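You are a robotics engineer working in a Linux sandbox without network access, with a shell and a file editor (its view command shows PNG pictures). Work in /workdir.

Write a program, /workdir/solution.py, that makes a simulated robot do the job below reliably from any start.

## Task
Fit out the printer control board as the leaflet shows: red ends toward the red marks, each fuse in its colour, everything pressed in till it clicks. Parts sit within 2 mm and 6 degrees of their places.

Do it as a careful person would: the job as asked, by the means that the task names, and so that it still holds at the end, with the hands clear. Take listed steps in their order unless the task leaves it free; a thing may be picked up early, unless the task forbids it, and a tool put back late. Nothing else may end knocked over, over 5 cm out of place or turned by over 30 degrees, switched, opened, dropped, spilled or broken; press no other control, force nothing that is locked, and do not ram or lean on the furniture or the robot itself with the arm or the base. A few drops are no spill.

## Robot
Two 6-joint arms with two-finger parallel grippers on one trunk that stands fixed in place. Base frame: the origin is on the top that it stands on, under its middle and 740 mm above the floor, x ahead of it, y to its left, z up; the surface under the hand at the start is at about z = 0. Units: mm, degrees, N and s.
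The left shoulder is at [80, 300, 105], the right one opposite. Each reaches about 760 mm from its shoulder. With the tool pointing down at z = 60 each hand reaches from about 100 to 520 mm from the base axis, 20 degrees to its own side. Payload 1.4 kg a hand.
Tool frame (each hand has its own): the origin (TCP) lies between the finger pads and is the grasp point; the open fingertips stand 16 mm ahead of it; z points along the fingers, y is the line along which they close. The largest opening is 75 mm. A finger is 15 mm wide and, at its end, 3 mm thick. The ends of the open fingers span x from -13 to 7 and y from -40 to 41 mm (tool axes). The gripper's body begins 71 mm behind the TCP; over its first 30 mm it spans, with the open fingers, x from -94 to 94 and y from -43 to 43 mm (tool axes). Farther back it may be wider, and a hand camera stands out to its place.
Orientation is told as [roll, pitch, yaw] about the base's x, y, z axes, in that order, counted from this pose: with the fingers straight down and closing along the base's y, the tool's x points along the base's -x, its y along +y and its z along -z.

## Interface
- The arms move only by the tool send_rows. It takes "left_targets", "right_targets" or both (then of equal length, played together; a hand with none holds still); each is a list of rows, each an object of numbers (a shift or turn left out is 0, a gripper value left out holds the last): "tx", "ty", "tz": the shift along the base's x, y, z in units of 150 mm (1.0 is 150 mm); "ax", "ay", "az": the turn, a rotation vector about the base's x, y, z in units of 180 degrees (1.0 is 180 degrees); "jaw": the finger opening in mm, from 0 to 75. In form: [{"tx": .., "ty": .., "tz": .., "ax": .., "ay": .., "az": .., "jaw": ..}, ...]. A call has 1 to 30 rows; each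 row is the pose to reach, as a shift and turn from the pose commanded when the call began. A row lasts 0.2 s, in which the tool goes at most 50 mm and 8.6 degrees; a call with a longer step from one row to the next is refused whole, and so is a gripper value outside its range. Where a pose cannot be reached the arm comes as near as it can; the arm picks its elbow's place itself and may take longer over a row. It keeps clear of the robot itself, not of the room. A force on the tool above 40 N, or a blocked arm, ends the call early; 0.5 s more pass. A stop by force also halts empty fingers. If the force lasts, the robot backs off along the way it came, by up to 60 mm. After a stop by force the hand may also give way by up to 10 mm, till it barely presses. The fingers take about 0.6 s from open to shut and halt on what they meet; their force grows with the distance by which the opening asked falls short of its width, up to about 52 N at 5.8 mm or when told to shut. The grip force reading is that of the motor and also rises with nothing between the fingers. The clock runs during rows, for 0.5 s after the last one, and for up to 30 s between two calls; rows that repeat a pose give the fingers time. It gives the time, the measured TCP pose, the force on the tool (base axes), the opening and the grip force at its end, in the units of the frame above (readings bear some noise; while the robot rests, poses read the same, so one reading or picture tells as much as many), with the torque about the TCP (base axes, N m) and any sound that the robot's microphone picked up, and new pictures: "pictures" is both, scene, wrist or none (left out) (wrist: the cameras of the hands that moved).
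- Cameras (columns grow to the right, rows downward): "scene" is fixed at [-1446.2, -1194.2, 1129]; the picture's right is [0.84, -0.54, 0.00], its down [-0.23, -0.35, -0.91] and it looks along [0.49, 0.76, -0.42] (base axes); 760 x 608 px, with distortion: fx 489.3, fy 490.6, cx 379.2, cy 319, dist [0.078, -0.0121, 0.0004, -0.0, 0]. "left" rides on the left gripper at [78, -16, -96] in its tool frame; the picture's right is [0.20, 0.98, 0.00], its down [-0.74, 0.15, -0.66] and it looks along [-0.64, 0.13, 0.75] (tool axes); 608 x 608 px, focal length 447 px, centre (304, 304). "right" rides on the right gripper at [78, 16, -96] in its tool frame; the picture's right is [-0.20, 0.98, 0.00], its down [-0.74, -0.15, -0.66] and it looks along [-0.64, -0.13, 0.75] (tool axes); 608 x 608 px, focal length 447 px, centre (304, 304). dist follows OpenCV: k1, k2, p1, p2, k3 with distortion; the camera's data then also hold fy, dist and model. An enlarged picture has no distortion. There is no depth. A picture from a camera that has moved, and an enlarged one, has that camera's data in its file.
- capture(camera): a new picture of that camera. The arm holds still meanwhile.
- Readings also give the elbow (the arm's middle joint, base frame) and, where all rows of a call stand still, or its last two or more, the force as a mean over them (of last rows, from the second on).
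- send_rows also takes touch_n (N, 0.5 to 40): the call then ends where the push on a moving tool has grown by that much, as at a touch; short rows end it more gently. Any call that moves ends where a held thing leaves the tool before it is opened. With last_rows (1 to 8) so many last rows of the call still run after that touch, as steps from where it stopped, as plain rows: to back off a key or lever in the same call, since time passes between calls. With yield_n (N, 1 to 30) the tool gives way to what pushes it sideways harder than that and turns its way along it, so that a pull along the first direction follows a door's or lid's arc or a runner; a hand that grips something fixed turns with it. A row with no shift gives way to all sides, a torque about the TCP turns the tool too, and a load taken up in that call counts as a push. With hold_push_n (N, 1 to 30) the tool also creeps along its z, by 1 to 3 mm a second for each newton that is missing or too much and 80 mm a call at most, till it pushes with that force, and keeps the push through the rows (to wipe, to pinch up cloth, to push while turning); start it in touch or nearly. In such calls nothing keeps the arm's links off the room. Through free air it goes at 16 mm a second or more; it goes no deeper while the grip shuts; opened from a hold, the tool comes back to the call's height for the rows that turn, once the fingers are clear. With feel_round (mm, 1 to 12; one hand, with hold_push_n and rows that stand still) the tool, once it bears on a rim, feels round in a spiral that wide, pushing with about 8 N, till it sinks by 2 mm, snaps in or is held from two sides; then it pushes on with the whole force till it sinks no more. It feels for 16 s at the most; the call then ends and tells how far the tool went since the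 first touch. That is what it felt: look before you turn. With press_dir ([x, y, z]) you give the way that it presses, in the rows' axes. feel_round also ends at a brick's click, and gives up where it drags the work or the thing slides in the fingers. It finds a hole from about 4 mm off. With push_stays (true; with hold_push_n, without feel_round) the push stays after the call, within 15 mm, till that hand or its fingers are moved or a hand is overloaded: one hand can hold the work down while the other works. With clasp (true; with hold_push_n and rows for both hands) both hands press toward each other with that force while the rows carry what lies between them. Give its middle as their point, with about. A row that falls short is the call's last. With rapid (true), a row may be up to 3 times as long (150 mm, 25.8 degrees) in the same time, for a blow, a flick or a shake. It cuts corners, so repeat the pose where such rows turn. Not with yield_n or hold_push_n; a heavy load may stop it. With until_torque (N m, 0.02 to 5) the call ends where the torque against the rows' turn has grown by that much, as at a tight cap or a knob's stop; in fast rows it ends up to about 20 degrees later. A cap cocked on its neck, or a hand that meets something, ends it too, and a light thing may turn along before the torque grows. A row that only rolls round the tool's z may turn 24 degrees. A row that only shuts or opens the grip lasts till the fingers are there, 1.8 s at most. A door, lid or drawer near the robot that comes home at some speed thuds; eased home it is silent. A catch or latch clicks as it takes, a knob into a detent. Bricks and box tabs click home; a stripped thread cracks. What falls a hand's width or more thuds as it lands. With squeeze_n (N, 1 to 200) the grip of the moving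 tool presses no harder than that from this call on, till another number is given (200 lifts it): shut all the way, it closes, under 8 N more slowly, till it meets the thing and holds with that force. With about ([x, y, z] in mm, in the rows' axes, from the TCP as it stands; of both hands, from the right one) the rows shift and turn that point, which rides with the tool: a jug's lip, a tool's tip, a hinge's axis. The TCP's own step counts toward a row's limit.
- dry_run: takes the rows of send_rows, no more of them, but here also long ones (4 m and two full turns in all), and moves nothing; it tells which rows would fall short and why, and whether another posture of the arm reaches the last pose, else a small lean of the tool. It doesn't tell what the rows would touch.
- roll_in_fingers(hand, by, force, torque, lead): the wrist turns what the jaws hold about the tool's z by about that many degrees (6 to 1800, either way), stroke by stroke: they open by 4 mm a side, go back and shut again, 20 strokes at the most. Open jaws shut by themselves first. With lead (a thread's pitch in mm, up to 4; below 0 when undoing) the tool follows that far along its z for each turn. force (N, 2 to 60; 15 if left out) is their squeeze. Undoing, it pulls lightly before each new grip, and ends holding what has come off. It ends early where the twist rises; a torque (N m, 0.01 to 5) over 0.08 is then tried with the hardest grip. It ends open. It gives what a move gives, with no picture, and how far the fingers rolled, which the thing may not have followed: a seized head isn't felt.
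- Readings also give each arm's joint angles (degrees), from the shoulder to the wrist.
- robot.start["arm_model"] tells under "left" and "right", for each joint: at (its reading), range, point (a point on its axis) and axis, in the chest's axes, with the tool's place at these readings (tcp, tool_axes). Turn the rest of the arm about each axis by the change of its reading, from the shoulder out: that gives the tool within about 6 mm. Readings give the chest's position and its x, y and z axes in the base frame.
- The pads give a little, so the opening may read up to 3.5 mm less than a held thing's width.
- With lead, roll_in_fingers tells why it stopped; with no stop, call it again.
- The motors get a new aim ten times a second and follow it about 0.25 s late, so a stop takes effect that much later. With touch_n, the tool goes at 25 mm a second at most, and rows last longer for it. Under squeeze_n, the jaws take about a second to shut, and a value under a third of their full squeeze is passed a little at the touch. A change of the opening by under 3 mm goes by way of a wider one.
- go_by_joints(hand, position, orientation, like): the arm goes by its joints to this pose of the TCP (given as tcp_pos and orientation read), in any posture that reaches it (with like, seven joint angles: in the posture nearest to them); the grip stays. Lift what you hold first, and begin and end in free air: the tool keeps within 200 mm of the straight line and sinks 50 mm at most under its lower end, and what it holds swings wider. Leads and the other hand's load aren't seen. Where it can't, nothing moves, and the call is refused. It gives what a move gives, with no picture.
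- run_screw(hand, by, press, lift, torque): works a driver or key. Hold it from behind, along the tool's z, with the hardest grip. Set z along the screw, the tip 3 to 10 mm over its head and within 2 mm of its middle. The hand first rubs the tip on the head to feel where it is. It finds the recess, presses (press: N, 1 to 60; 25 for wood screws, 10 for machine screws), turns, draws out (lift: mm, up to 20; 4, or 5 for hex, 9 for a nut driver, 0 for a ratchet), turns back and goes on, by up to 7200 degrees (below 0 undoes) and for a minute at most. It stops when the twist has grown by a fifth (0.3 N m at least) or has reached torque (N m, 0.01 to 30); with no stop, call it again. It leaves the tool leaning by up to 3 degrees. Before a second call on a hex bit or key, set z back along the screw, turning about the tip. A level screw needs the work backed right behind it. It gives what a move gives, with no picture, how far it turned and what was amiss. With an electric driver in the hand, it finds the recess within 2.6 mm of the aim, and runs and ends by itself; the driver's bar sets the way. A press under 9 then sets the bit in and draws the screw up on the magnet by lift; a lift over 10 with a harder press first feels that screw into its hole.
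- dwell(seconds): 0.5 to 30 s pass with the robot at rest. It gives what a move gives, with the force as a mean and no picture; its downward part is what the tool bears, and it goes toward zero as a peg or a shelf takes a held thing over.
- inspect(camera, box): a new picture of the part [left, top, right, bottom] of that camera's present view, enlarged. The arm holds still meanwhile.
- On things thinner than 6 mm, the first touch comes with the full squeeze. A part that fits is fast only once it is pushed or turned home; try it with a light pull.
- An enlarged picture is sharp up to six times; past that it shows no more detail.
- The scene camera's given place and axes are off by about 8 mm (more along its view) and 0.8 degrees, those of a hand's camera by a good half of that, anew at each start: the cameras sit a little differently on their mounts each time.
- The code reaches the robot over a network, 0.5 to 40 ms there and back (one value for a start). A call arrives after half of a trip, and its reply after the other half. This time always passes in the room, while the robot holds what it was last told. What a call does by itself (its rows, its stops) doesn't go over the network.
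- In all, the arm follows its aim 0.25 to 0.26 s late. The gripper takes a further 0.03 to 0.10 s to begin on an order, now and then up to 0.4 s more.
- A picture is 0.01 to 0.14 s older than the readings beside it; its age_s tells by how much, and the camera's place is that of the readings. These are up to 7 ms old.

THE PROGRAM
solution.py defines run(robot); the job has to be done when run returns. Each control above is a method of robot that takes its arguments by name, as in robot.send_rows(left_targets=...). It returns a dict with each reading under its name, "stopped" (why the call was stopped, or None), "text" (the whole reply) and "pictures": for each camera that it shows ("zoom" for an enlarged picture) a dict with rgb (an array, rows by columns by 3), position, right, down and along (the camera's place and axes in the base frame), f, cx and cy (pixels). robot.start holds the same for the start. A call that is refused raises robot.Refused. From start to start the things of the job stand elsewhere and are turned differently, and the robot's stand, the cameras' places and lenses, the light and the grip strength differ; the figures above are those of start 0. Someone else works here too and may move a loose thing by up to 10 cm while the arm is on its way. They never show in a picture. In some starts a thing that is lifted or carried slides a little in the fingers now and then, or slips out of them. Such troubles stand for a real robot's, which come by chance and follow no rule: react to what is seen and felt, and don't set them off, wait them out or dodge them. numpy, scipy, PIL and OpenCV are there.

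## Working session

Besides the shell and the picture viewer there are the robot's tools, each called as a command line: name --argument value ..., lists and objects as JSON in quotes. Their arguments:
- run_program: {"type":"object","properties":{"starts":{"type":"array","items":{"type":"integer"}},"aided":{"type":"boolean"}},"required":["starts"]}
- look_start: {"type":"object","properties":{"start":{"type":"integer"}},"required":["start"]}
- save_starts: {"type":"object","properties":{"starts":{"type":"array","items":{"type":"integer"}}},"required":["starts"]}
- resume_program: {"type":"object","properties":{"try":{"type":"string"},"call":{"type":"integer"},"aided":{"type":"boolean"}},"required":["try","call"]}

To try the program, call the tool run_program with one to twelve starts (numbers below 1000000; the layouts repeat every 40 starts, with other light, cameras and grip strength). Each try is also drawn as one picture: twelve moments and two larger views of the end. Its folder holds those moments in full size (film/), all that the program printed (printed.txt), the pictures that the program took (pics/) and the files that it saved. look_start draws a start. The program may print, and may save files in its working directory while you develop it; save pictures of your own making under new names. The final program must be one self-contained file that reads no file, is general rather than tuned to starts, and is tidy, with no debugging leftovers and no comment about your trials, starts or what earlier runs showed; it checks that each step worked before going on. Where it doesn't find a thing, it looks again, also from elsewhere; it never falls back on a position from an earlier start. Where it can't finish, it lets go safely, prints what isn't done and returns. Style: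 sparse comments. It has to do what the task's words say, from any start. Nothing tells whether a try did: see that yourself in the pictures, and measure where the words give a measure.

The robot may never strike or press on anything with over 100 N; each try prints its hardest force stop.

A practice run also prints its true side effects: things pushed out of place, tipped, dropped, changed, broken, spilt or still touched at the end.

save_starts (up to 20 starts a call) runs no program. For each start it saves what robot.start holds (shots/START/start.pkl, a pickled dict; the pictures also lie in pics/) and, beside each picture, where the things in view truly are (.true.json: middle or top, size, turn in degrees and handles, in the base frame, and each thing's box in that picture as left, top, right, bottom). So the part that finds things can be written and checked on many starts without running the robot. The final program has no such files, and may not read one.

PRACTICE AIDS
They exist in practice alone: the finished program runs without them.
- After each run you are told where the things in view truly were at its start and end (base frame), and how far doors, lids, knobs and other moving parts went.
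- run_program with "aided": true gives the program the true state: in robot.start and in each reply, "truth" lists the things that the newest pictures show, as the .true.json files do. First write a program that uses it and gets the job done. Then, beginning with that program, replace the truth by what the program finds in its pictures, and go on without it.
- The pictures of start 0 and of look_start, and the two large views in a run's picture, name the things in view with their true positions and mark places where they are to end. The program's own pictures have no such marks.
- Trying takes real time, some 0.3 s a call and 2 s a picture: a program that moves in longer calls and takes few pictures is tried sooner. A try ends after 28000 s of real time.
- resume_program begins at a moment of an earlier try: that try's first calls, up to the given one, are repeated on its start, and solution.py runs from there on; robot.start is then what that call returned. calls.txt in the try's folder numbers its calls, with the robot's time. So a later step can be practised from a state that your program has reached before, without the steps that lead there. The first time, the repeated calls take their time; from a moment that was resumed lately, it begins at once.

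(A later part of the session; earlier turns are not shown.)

```bash
cd /workdir; cat src/e_arm.py src/f_find.py
```

```text
class Picture:
    """A hand camera's picture. Its pose follows the arm's calibration."""

    def __init__(self, data, arm):
        self.rgb, self.size = np.ascontiguousarray(data["rgb"]), len(data["rgb"])
        self.f, self.c = float(data["f"]), np.array([data["cx"], data["cy"]], float) - 0.5
        self.arm, self.angles, self.opening = arm, arm.angles, arm.opening

    @property
    def T(self):
        return self.arm.placed(tuple(self.angles))[0]

    @property
    def back(self):
        return self.arm.placed(tuple(self.angles))[1]

    @cached_property
    def smooth(self):
        return cv2.GaussianBlur(self.rgb * self.arm.balance, (0, 0), 0.7)

    @cached_property
    def maps(self):
        return colour_maps(self.smooth)

    @cached_property
    def hidden(self):
        mask = self.fingers(inv(self.arm.mount), self.opening)
        mask[max(0, int(self.c[1] + 0.32 * self.f)):] = 1
        return mask

    def fingers(self, tool, opening):
        mask = np.zeros((self.size, self.size), np.uint8)
        for outline in finger_outlines(self, tool, opening):
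            cv2.fillConvexPoly(mask, outline.clip(-1e5, 1e5).round().astype(np.int32), 1)
        return grow(mask, 1 + self.f / 400)

    def trim(self):
        """Free what can be computed again."""
        for name in ("smooth", "maps", "hidden"):
            self.__dict__.pop(name, None)

    def project(self, points):
        return self.f * points[..., :2] / np.maximum(points[..., 2:], 1.0) + self.c

    def pixel(self, points):
        return self.project(apply(self.back, points))

    def ray(self, uv):
        uv = np.asarray(uv, float)
        return unit(np.concatenate([(uv - self.c) / self.f, np.ones(uv.shape[:-1] + (1,))], -1))

    def point(self, uv, z):
        """Where the rays through pixels come down to a height."""
        d = self.ray(uv) @ self.T[:3, :3].T
        return self.T[:3, 3] + d * (z - self.T[2, 3]) / np.minimum(d[..., 2:], -0.05)

    def sees(self, uv, border=3):
        ok = ((uv > border) & (uv < self.size - 1 - border)).all(-1)
        at = uv[ok].round().astype(int)
        ok[ok] = self.hidden[at[:, 1], at[:, 0]] == 0
        return ok

    def drawing(self, shape, T):
        return shape.draw(self.back @ T, self.project, self.size)

    def hide(self, shape, T):
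        self.hidden |= grow(self.drawing(shape, T) > 0, 1 + self.f / 400)


def grow(mask, radius):
    return cv2.dilate(mask.astype(np.uint8), np.ones((2 * int(radius) + 1,) * 2))


class Arm:
    """One arm with its camera. Poses are true ones: the readings with the joints' offsets added."""

    def __init__(self, robot, name):
        self.robot, self.name, self.side = robot, name, 1 if name == "left" else -1
        self.base = np.array([60.0, 300.0 * self.side, 0.0])
        self.lag, self.balance = np.zeros(6), np.ones(3, np.float32)
        self.held, self.clicked = None, False
        self.read(robot.start)
        camera = robot.start["pictures"][name]
        self.seat = inv(self.reading) @ pose(frame(camera["right"], camera["down"], camera["along"]), camera["position"])
        self.adjust(np.zeros(9))

    def adjust(self, errors):
        """Take on six joint offsets and the camera's turn on its seat."""
        self.errors, self.offsets, self.mount = errors, errors[:6], self.seat @ pose(rot(errors[6:]))

        @lru_cache(64)
        def placed(angles):
            T = links(self.side, angles + self.offsets)[0] @ self.mount
            return T, inv(T)

        self.placed = placed

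    def read(self, reply):
        R = Rotation.from_euler("xyz", reply[self.name + "_orientation"], degrees=True).as_matrix() @ DOWN
        self.reading = pose(R, reply[self.name + "_tcp_pos"])
        self.angles = joints(self.side, self.reading)[0]
        self.force = np.array(reply[self.name + "_ft_force"], float)
        self.opening = float(reply[self.name + "_grip_width"])
        self.stopped = reply.get("stopped")
        self.clicked |= bool(re.search(r"heard:.*(snap|click)", reply.get("text", "")))

    @property
    def T(self):
        return self.tool(self.angles)

    def tool(self, q):
        return links(self.side, q + self.offsets)[0]

    def solve(self, T):
        """Joint readings for tool poses, and how many degrees they stay inside their ranges."""
        q = joints(self.side, T)[0] - self.offsets
        return q, np.minimum(np.minimum(q - LOW, HIGH - q).min(-1), q[..., 2] - 27)

    def play(self, path, jaw=None, **options):
        """Send readings to reach, one a row. Tells whether they all ran."""
        origin = self.reading
        for first in range(0, len(path), 30):
            rows = []
            for T in path[first:first + 30]:
                values = np.r_[(T[:3, 3] - origin[:3, 3]) / 150, rotvec(T[:3, :3] @ origin[:3, :3].T) / 180]
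                rows.append(dict(zip(("tx", "ty", "tz", "ax", "ay", "az"), values.tolist())))
                if jaw is not None:
                    rows[-1]["jaw"] = float(np.clip(jaw, 0, 75))
            self.read(self.robot.send_rows(**{self.name + "_targets": rows}, **options))
            if self.stopped:
                self.lag = np.zeros(6)
                return False
            origin = T
        self.lag = np.clip(self.lag + joints(self.side, origin)[0] - self.angles, -PLAY, PLAY)
        return True

    def line(self, goal, step=25.0, **options):
        """Move the tool straight to a pose, allowing for the joints' friction."""
        q = self.solve(goal)[0]
        q = q + ramp(np.abs(q - self.angles), 0.03, 0.15) * (np.sign(q - self.angles) * PLAY - self.lag)
        goal = links(self.side, q.clip(LOW + 0.3, HIGH - 0.3))[0]
        far, turn = gap(self.reading, goal)
        n = int(max(far / step, turn / 6)) + 1
        return self.play([blend(self.reading, goal, (k + 1) / n) for k in range(n)], **options)

    def settle(self, goal, tolerance, way=Z):
        """Close in on a pose till the fingertips are within a tolerance of it, or thrice that along a way."""
        for _ in range(4):
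            miss = apply(self.T, 16 * Z) - apply(goal, 16 * Z)
            if np.linalg.norm(miss - 0.67 * way * (miss @ way)) < tolerance and gap(self.T, goal)[1] < 0.4 + tolerance:
                break
            if not self.line(goal):
                return False
        return True

    def swing(self, stops, **options):
        """Move through rows of joint readings."""
        path, q, s = [], self.angles, np.linspace(0, 1, 41)
        for goal in stops:
            fine = links(self.side, q + s[:, None] * (goal - q))[0]
            rows = np.cumsum([0] + [max(far / 40, turn / 7.5, 1e-6) for far, turn in map(gap, fine, fine[1:])])
            marks = np.interp(np.linspace(0, rows[-1], int(rows[-1]) + 2)[1:], rows, s)
            path += list(links(self.side, q + marks[:, None] * (goal - q))[0])
            q = goal
        return self.play(path, **options)

    def jaws(self, opening):
        return self.play([self.reading], jaw=opening)

    def look(self):
        return Picture(self.robot.capture(camera=self.name)["pictures"][self.name], self)

    def zoom(self, point, radius):
        """An enlarged picture of what lies within a radius of a point."""
        p = apply(inv(self.T @ self.mount), point)
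        half = int(np.clip(447 * radius / max(p[2], 1), 51, 304))
        u, v = np.clip(304 + 447 * p[:2] / max(p[2], 1), half, 608 - half).astype(int).tolist()
        reply = self.robot.inspect(camera=self.name, box=[u - half, v - half, u + half, v + half])
        return Picture(reply["pictures"]["zoom"], self)


# ---------------------------------------------------------------- finding things in pictures

Sight = namedtuple("Sight", "T spread found")
BOARD = Shape(board_boxes(), 1.5)
FACES = [-Z, X, -X, Y, -Y, Z]
SLANTS = [unit(np.array(d, float)) for d in itertools.product((-1, 0, 1), repeat=3) if np.abs(d).sum() > 1]


def doubt(T, shift, turn, axes=np.eye(3)):
    """Covariance, in a thing's own axes, of shifts and turns along other axes."""
    R = np.kron(np.eye(2), axes.T @ T[:3, :3])
    return R.T @ np.diag(np.r_[shift * np.ones(3), turn * np.ones(3)] ** 2) @ R


def white_balance(pics):
    """The gains that make the commonest colour, the mat's, grey."""
    rgb = np.vstack([pic.rgb[:400:6, ::6].reshape(-1, 3) for pic in pics]).astype(np.float32)
    logs = np.log(rgb[(rgb.min(1) > 70) & (rgb.max(1) < 245)])
    logs -= logs.mean(1, keepdims=True)
    cast = np.zeros(3, np.float32)
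    for width in (0.25, 0.15, 0.1, 0.06):
        cast = np.median(logs[np.linalg.norm(logs - cast, axis=1) < width], 0)
    return np.exp(-cast)


def blobs(pic, mask, height):
    """The connected patches of a mask: pixels, area in square mm, and place at a height."""
    count, labels, stats, middles = cv2.connectedComponentsWithStats(mask.astype(np.uint8))
    for k in range(1, count):
        if stats[k, cv2.CC_STAT_AREA] >= 12:
            point = pic.point(middles[k], height)
            depth = apply(pic.back, point)[2]
            if depth < 750:
                yield labels == k, stats[k, cv2.CC_STAT_AREA] * (depth / pic.f) ** 2, point


def coloured(pic, *colours):
    return (pic.maps[list(colours)].max(0) > 128) & (pic.hidden == 0)


def refined(shape, pic, T, reaches, shift, turn):
    return Sight(*fit(shape, T, [pic], reaches, T, doubt(T, shift, turn)))


def best_fits(shape, pic, patch, poses, count, reaches, shift, turn):
    """Score poses by colour, refine the best few that differ, and give them with their merits."""
    chosen, results = [], []
    for _, _, T in sorted(map(patch.slide, poses), key=lambda t: -t[0]):
        if len(chosen) < count and all(gap(T, other)[1] > 35 for other in chosen):
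            chosen.append(T)
            sight = refined(shape, pic, T, reaches, shift, turn)
            score, share, _ = patch.slide(sight.T)
            results.append((max(score, 0) * sight.found, share, sight))
    return results


def spot_board(pics, slack=1.0, shape=BOARD):
    """The board in the picture that shows it best, or None."""
    best = None
    for pic in pics:
        for _, area, point in blobs(pic, coloured(pic, GREEN), PCB):
            if area > 3500:
                poses = [pose(rot(yaw * Z), point * [1, 1, 0]) for yaw in range(0, 360, 8)]
                how = (9, 6, 4, 3, 2, 1.5, 1.2), (30, 30, 3 * slack), (slack, slack, 10)
                merit, share, sight = max(best_fits(shape, pic, Patch(pic, shape, point, 70), poses, 2, *how),
                                          key=lambda result: result[0])
                if sight.found < 0.85:  # the sockets repeat, so the fit may be off by one
                    others = [refined(shape, pic, sight.T @ pose(p=33 * s * X), *how) for s in SIDES]
                    sight = max([sight] + others, key=lambda s: s.found)
                if sight.found > 0.66 and share > 0.3 and (best is None or merit > best[0]):
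                    best = merit, sight.T
        pic.trim()


def level(T, z=0.0):
    return pose(rot(heading(T) * Z), [T[0, 3], T[1, 3], z])


def calibrate(arms, views, board):
    """Set the joint offsets and camera turns with which all views show one level board.

    A view is a picture, the board's pose in its camera, and that pose's covariance. Gives the
    board's pose and how far (mm) each view is left from it."""
    size = np.tile([1.2, 0.8, 0.8, 2.0, 1.5, 2.2, 0.35, 0.35, 0.35], 2)
    floor = np.diag(np.square([0.5, 0.5, 0.5, 0.12, 0.12, 0.12]))
    weights = [np.linalg.cholesky(np.linalg.inv(spread + floor)).T for _, _, spread in views]

    def misses(x):
        for arm, errors in zip(arms, x[:18].reshape(2, 9)):
            arm.adjust(errors.copy())
        T = pose(rot(x[20] * Z), [x[18], x[19], 0])
        return T, [offset(T, pic.T @ seen, BOARD.centre) for pic, seen, _ in views]

    def misfit(x):
        return np.concatenate([x[:18] / size] + [w @ m for w, m in zip(weights, misses(x)[1])])

    x = np.r_[arms[0].errors, arms[1].errors, board[:2, 3], heading(board)]
    x = least_squares(misfit, least_squares(misfit, x, loss="soft_l1").x, loss="cauchy", f_scale=3).x
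    T, left = misses(x)
    return T, np.linalg.norm(np.array(left)[:, :3], axis=1)


def spot_leaflet(pics):
    """The pose of the middle of the leaflet's foot, from the lowest row of its green figures."""
    figures = [(153, 72, 32), (51, 72, 18), (-50, 86, 14), (-155, 74, 18)]
    marks = [(u + 32 * i, v + half * j, 1) for u, v, half in figures for i in (-1, 0, 1) for j in (-1, 0, 1)]
    marks += [(u + 32 * i, v + (half + 22) * j, -1) for u, v, half in figures for i in (-1, 0, 1) for j in (-1, 1)]
    marks += [(u, v, -1) for u in (212, 101, 0, -103, -212) for v in (55, 90)]
    u, v, sign = np.array(marks, float).T
    points = np.c_[v * np.cos(LEAN), u, v * np.sin(LEAN)]
    inks = []
    for pic in pics:
        r, g, _ = cv2.split(cv2.blur(pic.rgb, (7, 7)) * pic.arm.balance)
        ink = (ramp((g - r) / (g + r + 10), 0.02, 0.07) - 0.2) * (pic.hidden == 0)
        inks.append(cv2.copyMakeBorder(ink[1:-1, 1:-1], 1, 1, 1, 1, cv2.BORDER_CONSTANT, value=0))
    best = np.array([480.0, 0, 0])
    for span, step in (((120, 360, 12), (10, 15, 4)), ((12, 18, 4), (3, 3, 1))):
        grid = best + np.array(list(itertools.product(*(np.arange(-a, a + 1, b) for a, b in zip(span, step)))))
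        placed = points @ spin(2, -grid[:, 2]) + (grid * [1, 1, 0])[:, None]
        best = grid[sum(sample(ink, pic.pixel(placed).clip(-9, 999)) @ sign for pic, ink in zip(pics, inks)).argmax()]
    return pose(rot(best[2] * Z), best * [1, 1, 0])


def spot_trays(pics):
    """The poses of the pink trays, their long sides along y."""
    x, y = np.meshgrid(np.arange(0, 700, 2.0), np.arange(-800, 800, 2.0))
    ground, votes = np.dstack([x, y, 0 * x + 12]), 0 * x
    for pic in pics:
        uv = pic.pixel(ground).clip(-9, 999)
        votes += (sample(pic.maps[PINK], uv) - 100.0) * pic.sees(uv)
        pic.trim()
    mask = cv2.morphologyEx((votes > 0).astype(np.uint8), cv2.MORPH_OPEN, np.ones((5, 5)))
    mask = cv2.morphologyEx(mask, cv2.MORPH_CLOSE, np.ones((35, 35)))
    trays = []
    for outline in cv2.findContours(mask, cv2.RETR_EXTERNAL, cv2.CHAIN_APPROX_SIMPLE)[0]:
        if cv2.contourArea(outline) > 6000:
            (u, v), _, yaw = cv2.minAreaRect(outline)
            trays.append(pose(rot(((yaw + 45) % 90 - 45) * Z), [2 * u, 2 * v - 800, 0]))
    return trays


def resting(shape, down, yaw, floor, point):
    """The pose in which a shape lies on a floor with one of its directions down, its middle over a point."""
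    R = rot(yaw * Z) @ turn_onto(down, -Z)
    middle = R @ shape.centre
    return pose(R, [point[0] - middle[0], point[1] - middle[1], floor - (shape.corners @ R[2]).min()])


def recognise(kinds, pic, point, floor, slack):
    """Which of the kinds lies near a point, and how; or None."""
    results, uv = [], pic.pixel(point)
    for downs, step in ((FACES, 15), (SLANTS, 20)):
        for kind in kinds:
            shape, poses = kind.shape, []
            for down in (d for d in downs if not kind.symmetric or d[0] + 0.1 * d[1] >= 0):
                height = apply(resting(shape, down, 0, floor, point), shape.centre)[2]
                poses += [resting(shape, down, yaw, floor, pic.point(uv, height)) for yaw in range(0, 360, step)]
            patch = Patch(pic, shape, point, slack)
            results += [(*r, kind) for r in best_fits(shape, pic, patch, poses, 4, kind.reaches, (9, 9, 2.5), 15)]
        _, share, sight, kind = max(results, key=lambda r: r[0])
        if sight.found > 0.7 and share > 0.55:
            break
    if sight.found < 0.45 or share < 0.35:
        return None
    height, ray = apply(sight.T, kind.shape.corners)[..., 2].min() - floor, sight.T[:3, 3] - pic.T[:3, 3]
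    if height < 4.5:  # distance is what one picture tells least well
        sight = sight._replace(T=shifted(sight.T, -ray * height / ray[2]))
    return kind, sight


def loose_patches(pic, known):
    """Places of small coloured patches that known shapes don't account for, with the kinds' colours in them."""
    expected = np.zeros_like(pic.hidden)
    for shape, T in known:
        expected = np.maximum(expected, pic.drawing(shape, T))
    margin = pic.f / 70
    masks = {c: coloured(pic, c) & (grow(expected == c, margin) == 0) for c in (RED, BLUE)}
    masks[GREEN] = coloured(pic, GREEN) & (grow(expected > 0, 2.5 * margin) == 0)
    whole = 1 - grow(1 - grow(np.any(list(masks.values()), 0), margin / 2), margin / 2)
    for pixels, area, point in blobs(pic, whole, 12):
        if 25 < area < 900:
            yield point, {c for c, mask in masks.items() if (mask & pixels).sum() > 0.1 * pixels.sum()}


def nearest_patch(pic, point, colours, known):
    """The place of the patch of some colours that lies nearest to a point in a picture; or None."""
    if TEAL in colours:
        places = [(area, p) for _, area, p in blobs(pic, grow(coloured(pic, TEAL), 3), 30) if area > 700]
        return max(places, key=lambda place: place[0])[1] if places else None
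    places = [pic.point(pic.pixel(p), point[2]) for p, seen in loose_patches(pic, known) if seen & colours]
    return min(places, key=lambda p: np.linalg.norm(p - point), default=None)
```

```bash
cd /workdir; cat src/g_grip.py src/h_world.py src/i_plan.py
```

```text
# ---------------------------------------------------------------- clearances and grips
# A solid is six outward planes. Spheres are rows of x, y, z and radius.

def block(low, high):
    return np.c_[np.vstack([np.eye(3), -np.eye(3)]), np.r_[-np.array(high, float), low]]


def blocks(boxes, T=np.eye(4), spare=0.0):
    """The solids of posed boxes, with some mm to spare at their sides."""
    more = np.array([spare, spare, 0]) @ np.abs(T[:3, :3])
    return [block(b[:3] - b[3:6] - more, b[:3] + b[3:6] + more) @ inv(T) for b in np.array(boxes, float)]


def distances(points, solids):
    planes = np.array(solids, np.float32).transpose(1, 0, 2).reshape(-1, 4)
    d = planes[:, :3] @ points.reshape(-1, 3).T.astype(np.float32) + planes[:, 3:]
    return d.reshape(6, len(solids), -1).max(0)


def clearance(spheres, solids, enough=40.0):
    """For each set of spheres, its least distance from the solids."""
    solids, least = np.array(solids), []
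    for part in np.array_split(spheres, len(spheres) // 24 + 1):
        low, high = part[..., :3].min((0, 1), initial=1e4), part[..., :3].max((0, 1), initial=-1e4)
        nearest = solids[..., :3] @ (low + high) / 2 + solids[..., 3] - np.abs(solids[..., :3]) @ (high - low) / 2
        near = nearest.max(1) < enough + spheres[..., 3].max(initial=0)
        if len(part) and near.any():
            least += list((distances(part[..., :3], solids[near]).min(0).reshape(len(part), -1) - part[..., 3]).min(1))
        else:
            least += [enough] * len(part)
    return np.minimum(least, enough)


def hand_cover():
    """Spheres over the shut hand, each with the side to which it opens."""
    rows = []
    for z in (16, 14.5, 10, 5, -1, -8, -16, -25, -35, -45, -54, -62):
        x0, x1, inner, outer = (np.interp(-z, -FINGER[:, 0], FINGER[:, k]) for k in range(1, 5))
        places = [(x, outer) for x in np.linspace(x0, x1, int((x1 - x0) / (9 - 0.17 * z)) + 2)]
        rows += [[x, s * y, z, 0.05 * (16 - z), s] for s in SIDES for x, y in places + [(x0, inner), (x1, inner)]]
    rows += [[x, y, -88, 22, 0] for x in (-78, -44, -10) for y in (-36, -12, 12, 36)]
    rows += [[82, s * 14, -104, 28, 0] for s in SIDES] + [[40, 0, -118, 26, 0]]
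    return np.array(rows + [[-44, 0, z, 40, 0] for z in (-125, -165)])


COVER = hand_cover()


def hand_spheres(T, opening, load=np.zeros((0, 5))):
    """The spheres of the hand and its load, for tool poses with their openings."""
    cover = np.vstack([COVER, load])
    local = cover[:, :3] + (np.ones(len(T)) * opening)[:, None, None] / 2 * cover[:, 4:] * Y
    points = local @ T[:, :3, :3].transpose(0, 2, 1) + T[:, None, :3, 3]
    return np.concatenate([points, np.broadcast_to(cover[:, 3:4], points.shape[:2] + (1,))], 2)


def link_spheres(places):
    """The spheres of wrist and forearm, for rows of joint places."""
    points = np.array([[0, 0, 0, 1], [0, 0, 1, 0], [0, 0.25, 0.75, 0], [0, 0.5, 0.5, 0]]) @ places
    return np.concatenate([points, np.full(points.shape[:2] + (1,), 45.0)], 2)


def hand_solids(T, least, most):
    """The room that a hand takes while its opening lies between two values."""
    solids = [block((-97, -55, -102), (10, 55, -64)), block((30, -38, -130), (108, 38, -80)),
              block((-80, -36, -215), (30, 36, -100))]
    for s, (a, b) in itertools.product(SIDES, zip(FINGER, FINGER[1:])):
        planes = [[0, 0, 1, -a[0]], [0, 0, -1, b[0]]]
        for k, normal, sign, base in ((1, -X, -1, 0), (2, X, 1, 0), (3, -s * Y, -1, least / 2), (4, s * Y, 1, most / 2)):
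            slope = sign * (b[k] - a[k]) / (b[0] - a[0])
            planes.append(np.r_[normal - slope * Z, slope * a[0] - sign * (a[k] + base)] / np.hypot(1, slope))
        solids.append(np.array(planes))
    return [solid @ inv(T) for solid in solids]


def grips_at(tip, way, across):
    """Tool poses that close along an axis with the fingertips reaching a point, at various leans."""
    corners = np.array([[x, 0, z] for z, x0, x1, _, _ in FINGER[:2] for x in (x0, x1)])
    for lean, s in itertools.product((0, 12, -12, 24, -24, 36, -36, 46, -46), SIDES):
        R = rot(lean * across) @ frame(np.cross(s * across, way), s * across, way)
        depth = corners @ R.T @ way
        weight = np.exp(depth / 2.5)
        lead = R @ (weight @ corners / weight.sum())
        yield lean, pose(R, tip - lead - way * (depth.max() - lead @ way))


class Kind:
    """A kind of part: its shape, its seats on the board, and the grips that hold it.

    A site is: where the fingertips reach, the way they point, the axis and the width they close
    on, how much it is disliked, and whether it is so shallow that the tips go down to the table."""

    def __init__(self, name, boxes, colour, seats, lift, depth, symmetric, rests, sites):
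        self.name, self.colour, self.depth, self.symmetric, self.rests = name, colour, depth, symmetric, rests
        self.boxes = [b for b in boxes if b[6] != GOLD]
        self.large = max(b[3] for b in boxes) > 50
        self.shape = shape = Shape(boxes, 2.0 if self.large else 0.7)
        self.reaches = (9, 6, 4, 3, 2, 1.2) if self.large else (2.5, 2, 1.5, 1, 0.6)
        self.bounds = [(*shape.centre, *(shape.high - shape.low) / 2)]
        self.seats = [pose(p=(x, y, PCB + lift)) for x, y in seats]
        self.turns = [np.eye(4), pose(rot(180 * Z))][:1 + symmetric]
        rows = [(G, width, dislike + (lean / 30) ** 2 * (1.2 if shallow else 0.4), shallow)
                for tip, way, across, width, dislike, shallow in sites
                for lean, G in grips_at(np.array(tip, float), way, across)]
        grips, widths, costs, shallow = map(np.array, zip(*rows))
        ok = clearance(hand_spheres(grips, widths) * [1, 1, 1, 0], blocks(self.boxes)) > -0.3
        self.grips, self.widths, self.costs, self.shallow = grips[ok], widths[ok], costs[ok], shallow[ok]

    def alike(self, g):
        """Which grips are much like one of them."""
        return (self.widths == self.widths[g]) & (self.grips[:, :3, 2] @ self.grips[g, :3, 2] > 0.95)

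    def passing(self, grip, width):
        """How awkward it is to pass the part from a grip to each grip of the other hand."""
        cost = np.full(len(self.grips), np.inf)
        some = self.grips[:, :3, 2] @ grip[:3, 2] < 0.45
        grips, widths, giver = self.grips[some], self.widths[some], hand_solids(grip, width, width + 6)
        room = np.minimum(*(clearance(hand_spheres(grips, widths + more), giver) for more in (0, 9)))
        cost[some] = np.where(room > 1.0, 2 * ramp(room, 4, 1) + self.costs[some], np.inf)
        return cost

    @cached_property
    def passes(self):
        return np.array([self.passing(grip, width) for grip, width in zip(self.grips, self.widths)])


def both(*sites):
    """Sites together with their images under a half turn about z."""
    half = np.array([-1, -1, 1])
    return list(sites) + [(tip * half, way * half, *rest) for tip, way, *rest in sites]


def make_kinds():
    driver = [((0, -1, 12), -Z, X, 10.3, 0, False), ((0, -1, 15.5), -Z, X, 10.3, 0.7, False),
              ((0, -1, 16.4), -Z, Y, 14, 1.5, False), ((0, 0, 7.4), -Z, Y, 20.6, 2.5, False),
              ((0, 0, 13), Z, Y, 20.6, 1, False), ((0, 0, 11), Z, X, 15.5, 1, False)]
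    driver += both(((-2, 0, 8), -X, Y, 20.6, 0.5, False), ((0, -2, 7), -Y, X, 15.5, 1, False),
                   ((-2, 0, 11), -X, Z, 22, 4, False), ((0, -2, 11), -Y, Z, 22, 4, False))
    fuse = [((0, 0, 11.5), -Z, X, 5, 0, False), ((0, 0, 14.5), -Z, X, 5, 0.7, False),
            ((0, 0, 11.5), -Z, Y, 19.1, 1, False), ((0, 0, 12), Z, Y, 19.1, 1, False), ((0, 0, 12), Z, X, 5, 1, False)]
    fuse += both(((-1, 0, 7), -X, Y, 19.1, 0, True), ((-1, 0, 12), -X, Y, 19.1, 0.3, True),
                 ((0, 0, 6), -Y, X, 5, 1, False), ((0, 0, 12), -Y, X, 5, 1, False), ((-1, 0, 9.5), -X, Z, 19, 4, True))
    terminal = [((0, 0, z), -Z, axis, width, cost + (z > 15) / 2, False)
                for z in (13, 17) for axis, width, cost in ((Y, 13.1, 0), (X, 20.3, 0.3))]
    terminal += [((0, 0, 15), Z, Y, 13.1, 1, False), ((0, 0, 15), Z, X, 20.3, 1, False)]
    terminal += both(((0, -2, 9), -Y, X, 20.3, 0.5, False), ((-2, 0, 9), -X, Y, 13.1, 0.5, False),
                     ((0, -2, 11.5), -Y, Z, 23.1, 3, False), ((-2, 0, 11.5), -X, Z, 23.1, 3, False))
    module = [((0, -2, 10.8), -Z, X, 13.2, 0.5, False), ((0, -2, 10.8), -Z, Y, 18, 0.7, False),
              ((0, 0, 6.9), -Z, X, 22.6, 0.3, False), ((0, 0, 6.9), -Z, Y, 27, 0.5, False),
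              ((0, 0, 12), Z, X, 22.6, 1, False), ((0, 0, 12), Z, Y, 27, 1, False)]
    module += both(((0, 0, 7), -X, Y, 27, 1, False), ((0, 0, 7), -Y, X, 22.6, 1, False),
                   ((0, 0, 7.3), -X, Z, 14.6, 4, False), ((0, 0, 7.3), -Y, Z, 14.6, 4, False))
    bridge = [((0, 0, 20), -Z, Y, 44, 0, False)]
    bridge += both(((70, 0, 42), Z, Y, 44, 3, False), ((74, 0, 32), -Y, Z, 4, 3, False), ((-74, 0, 32), -Y, Z, 4, 3, False))
    return [Kind("stepper driver", driver_boxes(), BLUE, [(k * 33, 22) for k in range(-2, 3)], 2.5, 6, False,
                 [-Z, X, -X], driver),
            Kind("blue fuse", fuse_boxes(BLUE), BLUE, [(-46, -27)], 2, 6.5, True, [X, -X], fuse),
            Kind("red fuse", fuse_boxes(RED), RED, [(-78, -27)], 2, 6.5, True, [X, -X], fuse),
            Kind("terminal block", terminal_boxes(), GREEN, [(-8, -30), (31, -30)], 0.5, 8, True, [-Z, Y, -Y], terminal),
            Kind("wireless module", module_boxes(), RED, [(74, -26)], 2.5, 6, False, [-Z], module),
            Kind("fan bridge", bridge_boxes(), TEAL, [(0, 22)], 0, 12, True, [-Z], bridge)]


# ---------------------------------------------------------------- what stands on the bench

TRAY_FLOOR = 6.0


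class Thing:
    """A loose part. Its kind and pose are None till it has been seen from close by."""

    def __init__(self, point, colours):
        self.point, self.colours, self.kind, self.sight, self.failures = point, set(colours), None, None, 0

    def seen(self, kind, sight):
        self.kind, self.sight, self.point = kind, sight, apply(sight.T, kind.shape.centre)

    def solids(self):
        if self.kind:
            return blocks(self.kind.boxes if self.kind.large else self.kind.bounds, self.sight.T, 2.5)
        x, y, _ = self.point
        reach, height = (100, 55) if TEAL in self.colours else (15, 30)
        return [block((x - reach, y - reach, 0), (x + reach, y + reach, height))]


class World:
    def __init__(self):
        self.board, self.leaflet, self.trays, self.things = None, None, [], []
        self.seated, self.shape = [], BOARD

    def free_seats(self, kind):
        taken = [T[:3, 3] for other, T in self.seated if other is kind]
        return [seat for seat in kind.seats if all(np.linalg.norm(seat[:3, 3] - p) > 1 for p in taken)]

    def set_seated(self, seated):
        """Note which parts sit on the board; they become part of its shape."""
        self.seated = seated
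        self.shape = Shape(board_boxes() + [(*apply(T, b[:3]), *b[3:]) for kind, T in seated for b in kind.boxes], 1.5)

    def floor(self, point):
        inside = any((np.abs(apply(inv(T), point)[:2]) < [110, 145]).all() for T in self.trays)
        if (np.abs(apply(inv(self.board), point)[:2]) < [105, 55]).all():
            return PCB + 4
        return TRAY_FLOOR * inside

    def stand(self):
        """The leaflet on its stand."""
        wedge = block((-5, -218, 0), (300, 218, 275))
        wedge[5] = [-np.sin(LEAN), 0, np.cos(LEAN), -6]
        return wedge @ inv(self.leaflet)

    def solids(self, without=None):
        """Everything in the way. Beyond the things of the job the bench is taken to be cluttered."""
        places = [T[:3, 3] + s * 145 * Y for T in self.trays for s in SIDES] + [t.point for t in self.things if t.kind]
        ys = [p[1] for p in places] + [-300, 300]
        solids = [block((-999, -1500, -99), (1500, 1500, 0)), self.stand(),
                  block((self.leaflet[0, 3] + 190, -1500, 0), (1500, 1500, 999)),
                  block((-999, max(ys) + 95, 0), (999, 1500, 60)), block((-999, -1500, 0), (999, min(ys) - 95, 80)),
                  block((-55, -50, 0), (52, 50, 50)), block((-120, -36, 0), (36, 36, 700))]
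        for s in SIDES:
            solids += blocks([box(NONE, (90, 90, 150), 0, 60, 300 * s), box(NONE, (76, 204, 4), 0, 60, 300 * s)])
        for T in self.trays:
            rims = [box(PINK, (4, 290, 13), 0, s * 108) for s in SIDES] + [box(PINK, (220, 4, 13), 0, y=s * 143) for s in SIDES]
            nests = [box(PINK, (24, w, 11), 0, -50, 100 - 50 * k) for k, w in enumerate((8, 8, 14, 14, 26))]
            if T[1, 3] > max(other[1, 3] for other in self.trays) - 1 and T[1, 3] > 0:
                nests = [box(PINK, (24, 24, 11), 0, 45 - 90 * (k % 2), 90 - 45 * k) for k in range(5)]
            solids += blocks([box(PINK, (220, 290, TRAY_FLOOR), 0)], T) + blocks(rims + nests, T, 1.5)
        solids += blocks([box(NONE, (215, 115, PCB - 1), 0)], self.board, 2.5)
        solids += blocks([b for b in board_boxes() if b[5] > 0.5], self.board)
        for kind, T in self.seated:
            solids += blocks(kind.boxes if kind.large else kind.bounds, self.board @ T)
        return solids + [solid for thing in self.things if thing is not without for solid in thing.solids()]

    def known(self):
        """The large shapes with their poses."""
        return [(self.shape, self.board)] + [(t.kind.shape, t.sight.T) for t in self.things if t.kind and t.kind.large]

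    def note(self, pics):
        """Add the coloured patches in pictures that are no known thing."""
        groups = []
        for pic in pics:
            patches = list(loose_patches(pic, self.known()))
            patches += [(point, {TEAL}) for _, area, point in blobs(pic, coloured(pic, TEAL), 30)
                        if area > 700 and self.floor(point) < PCB]
            for point, colours in patches:
                ray = point + np.linspace(0, 0.6, 12)[:, None] * (pic.T[:3, 3] - point)
                if point[0] < 40 or distances(ray, [self.stand()]).min() < 2:
                    continue
                near = [g for g in groups if (TEAL in g[0][1]) == (TEAL in colours)
                        and np.linalg.norm(g[0][0] - point) < (200 if TEAL in colours else 24)]
                if near:
                    near[0].append((point, colours))
                else:
                    groups.append([(point, colours)])
            pic.trim()
        for group in groups:
            thing = Thing(np.mean([p for p, _ in group], 0), set.union(*(c for _, c in group)))
            reach = 100 if TEAL in thing.colours else 20
            if not any((TEAL in t.colours) == (TEAL in thing.colours) and np.linalg.norm((t.point - thing.point)[:2]) < reach
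                       for t in self.things):
                self.things.append(thing)


# ---------------------------------------------------------------- planning

PARK = np.array([-35.0, -25, 100, 80, 90, 0])
LEANS = np.array([rot(lean * rot(way * Z) @ X) @ rot(yaw * Z) @ DOWN for lean in (0, 14, 28, 42)
                  for way in range(0, 360, 45 if lean else 360) for yaw in range(0, 360, 15)])


def poses(R, p):
    T = np.zeros(R.shape[:-2] + (4, 4))
    T[..., :3, :3], T[..., :3, 3], T[..., 3, 3] = R, p, 1
    return T


def raised(T, height):
    return poses(T[..., :3, :3], T[..., :3, 3] + height * Z)


def eased(arm, T):
    """The pose, leant toward or away from the arm's base as little as it takes to be in reach."""
    axis = np.cross(unit(T[:3, 3] - arm.base), Z)
    options = np.array([turned(T, rot(axis * lean), T[:3, 3]) for lean in sorted(range(-30, 50, 2), key=abs)])
    return options[np.minimum(arm.solve(options)[1], 2).argmax()]


def body(arm):
    """The solids of an arm as it stands."""
    T, places = links(arm.side, arm.angles + arm.offsets)
    solids = hand_solids(T, arm.opening, arm.opening)
    for a, b in zip(places, places[1:]):
        solids.append(block((-45, -45, -45), (45, 45, np.linalg.norm(b - a) + 45)) @ inv(pose(turn_onto(Z, b - a), a)))
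    return solids


def room(arm, q, solids, opening):
    """The clearance of an arm and what it holds, for rows of joint readings."""
    T, places = links(arm.side, q + arm.offsets)
    load = np.zeros((0, 5))
    if arm.held:
        shape = arm.held.kind.shape
        grid = itertools.product(*(np.linspace(a, b, int((b - a) / 25) + 2) for a, b in zip(shape.low, shape.high)))
        load = np.array([[*apply(arm.held.T, p), 0, 0] for p in grid])
    return clearance(np.hstack([hand_spheres(T, opening, load), link_spheres(places)]), solids)


def find_way(arm, goal, solids, opening):
    """The stops on a clear way by the joints to a goal."""
    def above(q, height):
        higher, margin = arm.solve(eased(arm, raised(arm.tool(q), height)))
        return higher if margin > 0 and abs(higher[5] - q[5]) < 90 else q

    def tucked(q):
        return np.r_[np.clip(q[0], -60, 25), PARK[1:5], q[5]]

    start = arm.angles
    first, last = room(arm, np.array([start, goal]), solids, opening)
    best = None
    for stops in ([], [above(goal, 50)], [above(start, 50)], [above(start, 50), above(goal, 50)],
                  [above(start, 110), above(goal, 110)], [above(start, 50), tucked(goal), above(goal, 50)],
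                  [above(start, 50), tucked(start), above(goal, 50)], [tucked(start), tucked(goal)],
                  [above(start, 80), tucked(start), tucked(goal), above(goal, 80)]):
        knots = [start] + stops + [goal]
        q = np.vstack([np.linspace(a, b, int(np.abs(b - a).max() / 3) + 2) for a, b in zip(knots, knots[1:])])
        gone = np.r_[0, np.linalg.norm(np.diff(arm.tool(q)[:, :3, 3], axis=0), axis=1).cumsum()]
        wanted = np.minimum(20, np.minimum(first + 0.15 * gone, last + 0.15 * (gone[-1] - gone)))
        spare = (room(arm, q, solids, opening) - wanted).min()
        if best is None or spare > best[0]:
            best = spare, knots[1:]
        if spare > -1.5:
            break
    return best[1]


def viewpoints(arm, point, distance, solids, spare=20):
    """Joint readings from which the camera has a clear view of a point, and the ways in which it then looks."""
    T = poses(LEANS, point - LEANS @ apply(arm.mount, distance * unit(np.array([0, -0.28, 1]))))
    q, margin = arm.solve(T)
    eyes = (T @ arm.mount)[:, :3, 3]
    ok = (margin > 5) & (q[:, 1] > -50) & (eyes[:, 2] - point[2] > 0.7 * distance)
    q, eyes = q[ok], eyes[ok]
    line = point + np.linspace(30 / distance, 1, 12)[:, None] * (eyes - point)[:, None]
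    screens = np.array(solids)[distances(point, solids)[:, 0] > 0]
    ok = (room(arm, q, solids, 75) > spare) & (clearance(np.dstack([line, np.full(line.shape[:2], 6)]), screens) > 0)
    return q[ok], unit(point - eyes[ok])


def strain(arm, T, opening, stroke, solids, slack=0.0):
    """The cost of tool poses that are entered by a stroke from above; infinite if out of reach or blocked."""
    cost = np.full(len(T), np.inf)
    k = np.flatnonzero((T[:, 2, 2] < -0.6) & (np.abs(T[:, 2, 1]) < 0.65))
    q, margin = arm.solve(T[k])
    margin = np.minimum(margin, arm.solve(raised(T[k], stroke))[1])
    ok = margin > 1.5
    k, q, margin = k[ok], q[ok], margin[ok]
    hand = hand_spheres(raised(T, np.reshape(slack, (-1, 1)))[k], opening[k])
    free = clearance(np.hstack([hand, link_spheres(links(arm.side, q)[1])]), solids, 5)
    cost[k] = np.where(free > 0, ramp(margin, 10, 1.5) + ramp(free, 2.5, 0) + 3 * T[k, 2, 1] ** 2, np.inf)
    return cost


def picking(arms, kind, T, solids):
    """The cost of taking a part up, by arm and grip."""
    return np.array([strain(arm, T @ kind.grips, kind.widths + 8, 14, solids, 2.5 * kind.shallow) + kind.costs
                     for arm in arms])


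def free_spots(world, solids):
    """Clear places on the mat or in a tray, those between the arms first."""
    points = np.array([[x, y, world.floor(np.array([x, y, 0.0]))] for x in range(140, 460, 20) for y in range(-340, 341, 20)])
    points = points[points[:, 2] < PCB]
    ring = np.array([[r * np.cos(a), r * np.sin(a), 4] for r in (8, 20) for a in np.radians(range(0, 360, 30))])
    flat = distances(points[:, None] + ring, solids).min(0).reshape(len(points), -1).min(1) > 2
    points = points[flat]
    merit = np.minimum(distances(points + 45 * Z, solids).min(0), 45) - 0.05 * np.hypot(points[:, 0] - 280, points[:, 1])
    spots = []
    for point in points[np.argsort(-merit)]:
        if len(spots) < 12 and all(np.linalg.norm(point - other) > 75 for other in spots):
            spots.append(point)
    return spots


class Routes:
    """For each arm and grip of a part, the cost of getting it seated and the next step on that way.

    The steps are to seat it, to pass it to the other hand, or to put it down for a new grip. A part
    that is in the hand adds its true grip, last in the row."""

    def __init__(self, world, arms, kind, solids, held=None):
        self.world, self.arms, self.kind, self.solids, self.held = world, arms, kind, solids, held
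        self.grips, self.widths, self.costs, self.shallow = kind.grips, kind.widths, kind.costs, kind.shallow
        if held:
            self.grips, self.widths = np.vstack([kind.grips, [inv(held.T)]]), np.r_[kind.widths, kind.widths[held.grip]]
            self.costs, self.shallow = np.r_[kind.costs, kind.costs[held.grip]], np.r_[kind.shallow, kind.shallow[held.grip]]
        self.value = np.full((2, len(self.grips)), np.inf)
        self.steps = np.empty(self.value.shape, object)
        for seat in (seat @ turn for seat in world.free_seats(kind) for turn in kind.turns):
            cost = [strain(arm, world.board @ seat @ self.grips, self.widths + 5, kind.depth + 5, solids) for arm in arms]
            self.offer(cost + self.costs, lambda a, g: ("seat", seat))

    def offer(self, cost, step):
        for a, g in zip(*np.nonzero(cost < self.value)):
            self.value[a, g], self.steps[a, g] = cost[a, g], step(a, g)

    @cached_property
    def stations(self):
        """Poses in which the part could be put down, and the cost of each arm and grip there."""
        kind, places, costs = self.kind, [], []
        for spot in free_spots(self.world, self.solids):
            T = np.array([resting(kind.shape, down, yaw, spot[2], spot) for down in kind.rests for yaw in range(0, 360, 30)])
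            if kind.large:
                line = np.c_[np.linspace(-90, 90, 10), np.zeros(10), np.full(10, 32)]
                T = T[clearance(np.array([np.c_[apply(P, line), np.full(10, 30)] for P in T]), self.solids) > 0]
            tools, n = (T[:, None] @ self.grips).reshape(-1, 4, 4), len(T)
            cost = [strain(arm, tools, np.tile(self.widths + 8, n), 14, self.solids, 2.5 * np.tile(self.shallow, n))
                    for arm in self.arms]
            places += list(T)
            costs.append(np.reshape(cost, (2, n, len(self.grips))))
        places = np.reshape(places, (-1, 4, 4))
        return places, np.concatenate(costs, 1) + (places[:, 2, 2] < 0.9)[:, None]

    def by_table(self):
        places, costs = self.stations
        if len(places):
            again = (costs + (self.costs + self.value)[:, None])[..., :len(self.kind.grips)].min((0, 2))
            total = costs + again[:, None] + 4
            self.offer(total.min(1), lambda a, g: ("put", places[total[a, :, g].argmin()]))

    def by_hand(self):
        passes = self.kind.passes
        if self.held:
            passes = np.vstack([passes, self.kind.passing(self.grips[-1], self.widths[-1])])
        total = passes + self.value[::-1, None, :passes.shape[1]] + 6
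        self.offer(total.min(2), lambda a, g: ("pass", total[a, g].argmin()))

    def best(self, start):
        """The index of the cheapest whole way, given the costs of starting by arm and grip; or None."""
        for widen, enough in ((self.by_table, 4.5), (self.by_hand, 6.5), (self.by_table, 10), (self.by_hand, 12)):
            if (start + self.value).min() < enough:
                break
            widen()
        total = start + self.value
        return np.unravel_index(total.argmin(), total.shape) if np.isfinite(total.min()) else None


def meeting(world, giver, given, taker, taken, solids):
    """A pose of a part in the air at which two arms can both hold it by their grips; or None."""
    rng = np.random.default_rng(0)
    F = poses(Rotation.random(40000, rng).as_matrix(), rng.uniform([200, -200, 80], [420, 200, 240], (40000, 3)))
    F = F[((F @ given)[:, 2, 2] < 0.3) & ((F @ taken)[:, 2, 2] < 0.3)]
    hands, back = ((giver, given), (taker, taken)), pose(p=-50 * Z)
    margin = np.min([arm.solve(F @ grip @ step)[1] for arm, grip in hands for step in (np.eye(4), back)], 0)
    over = (np.abs(apply(inv(world.board), F[:, :3, 3])[:, :2]) < [125, 75]).all(1)
    merit = np.minimum(margin, 25) - 0.1 * F[:, 2, 3] - 8 * over
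    for k in [k for k in np.argsort(-merit) if margin[k] > 4][:400]:
        q = [arm.solve(np.array([F[k] @ grip, F[k] @ grip @ back]))[0] for arm, grip in hands]
        a, b = (link_spheres(links(arm.side, angles[:1])[1])[0, :, :3] for (arm, _), angles in zip(hands, q))
        if (np.linalg.norm(a[:, None] - b, axis=2).min() > 130
                and min(room(arm, angles, solids, 35).min() for (arm, _), angles in zip(hands, q)) > 25):
            return F[k]
    return None
```

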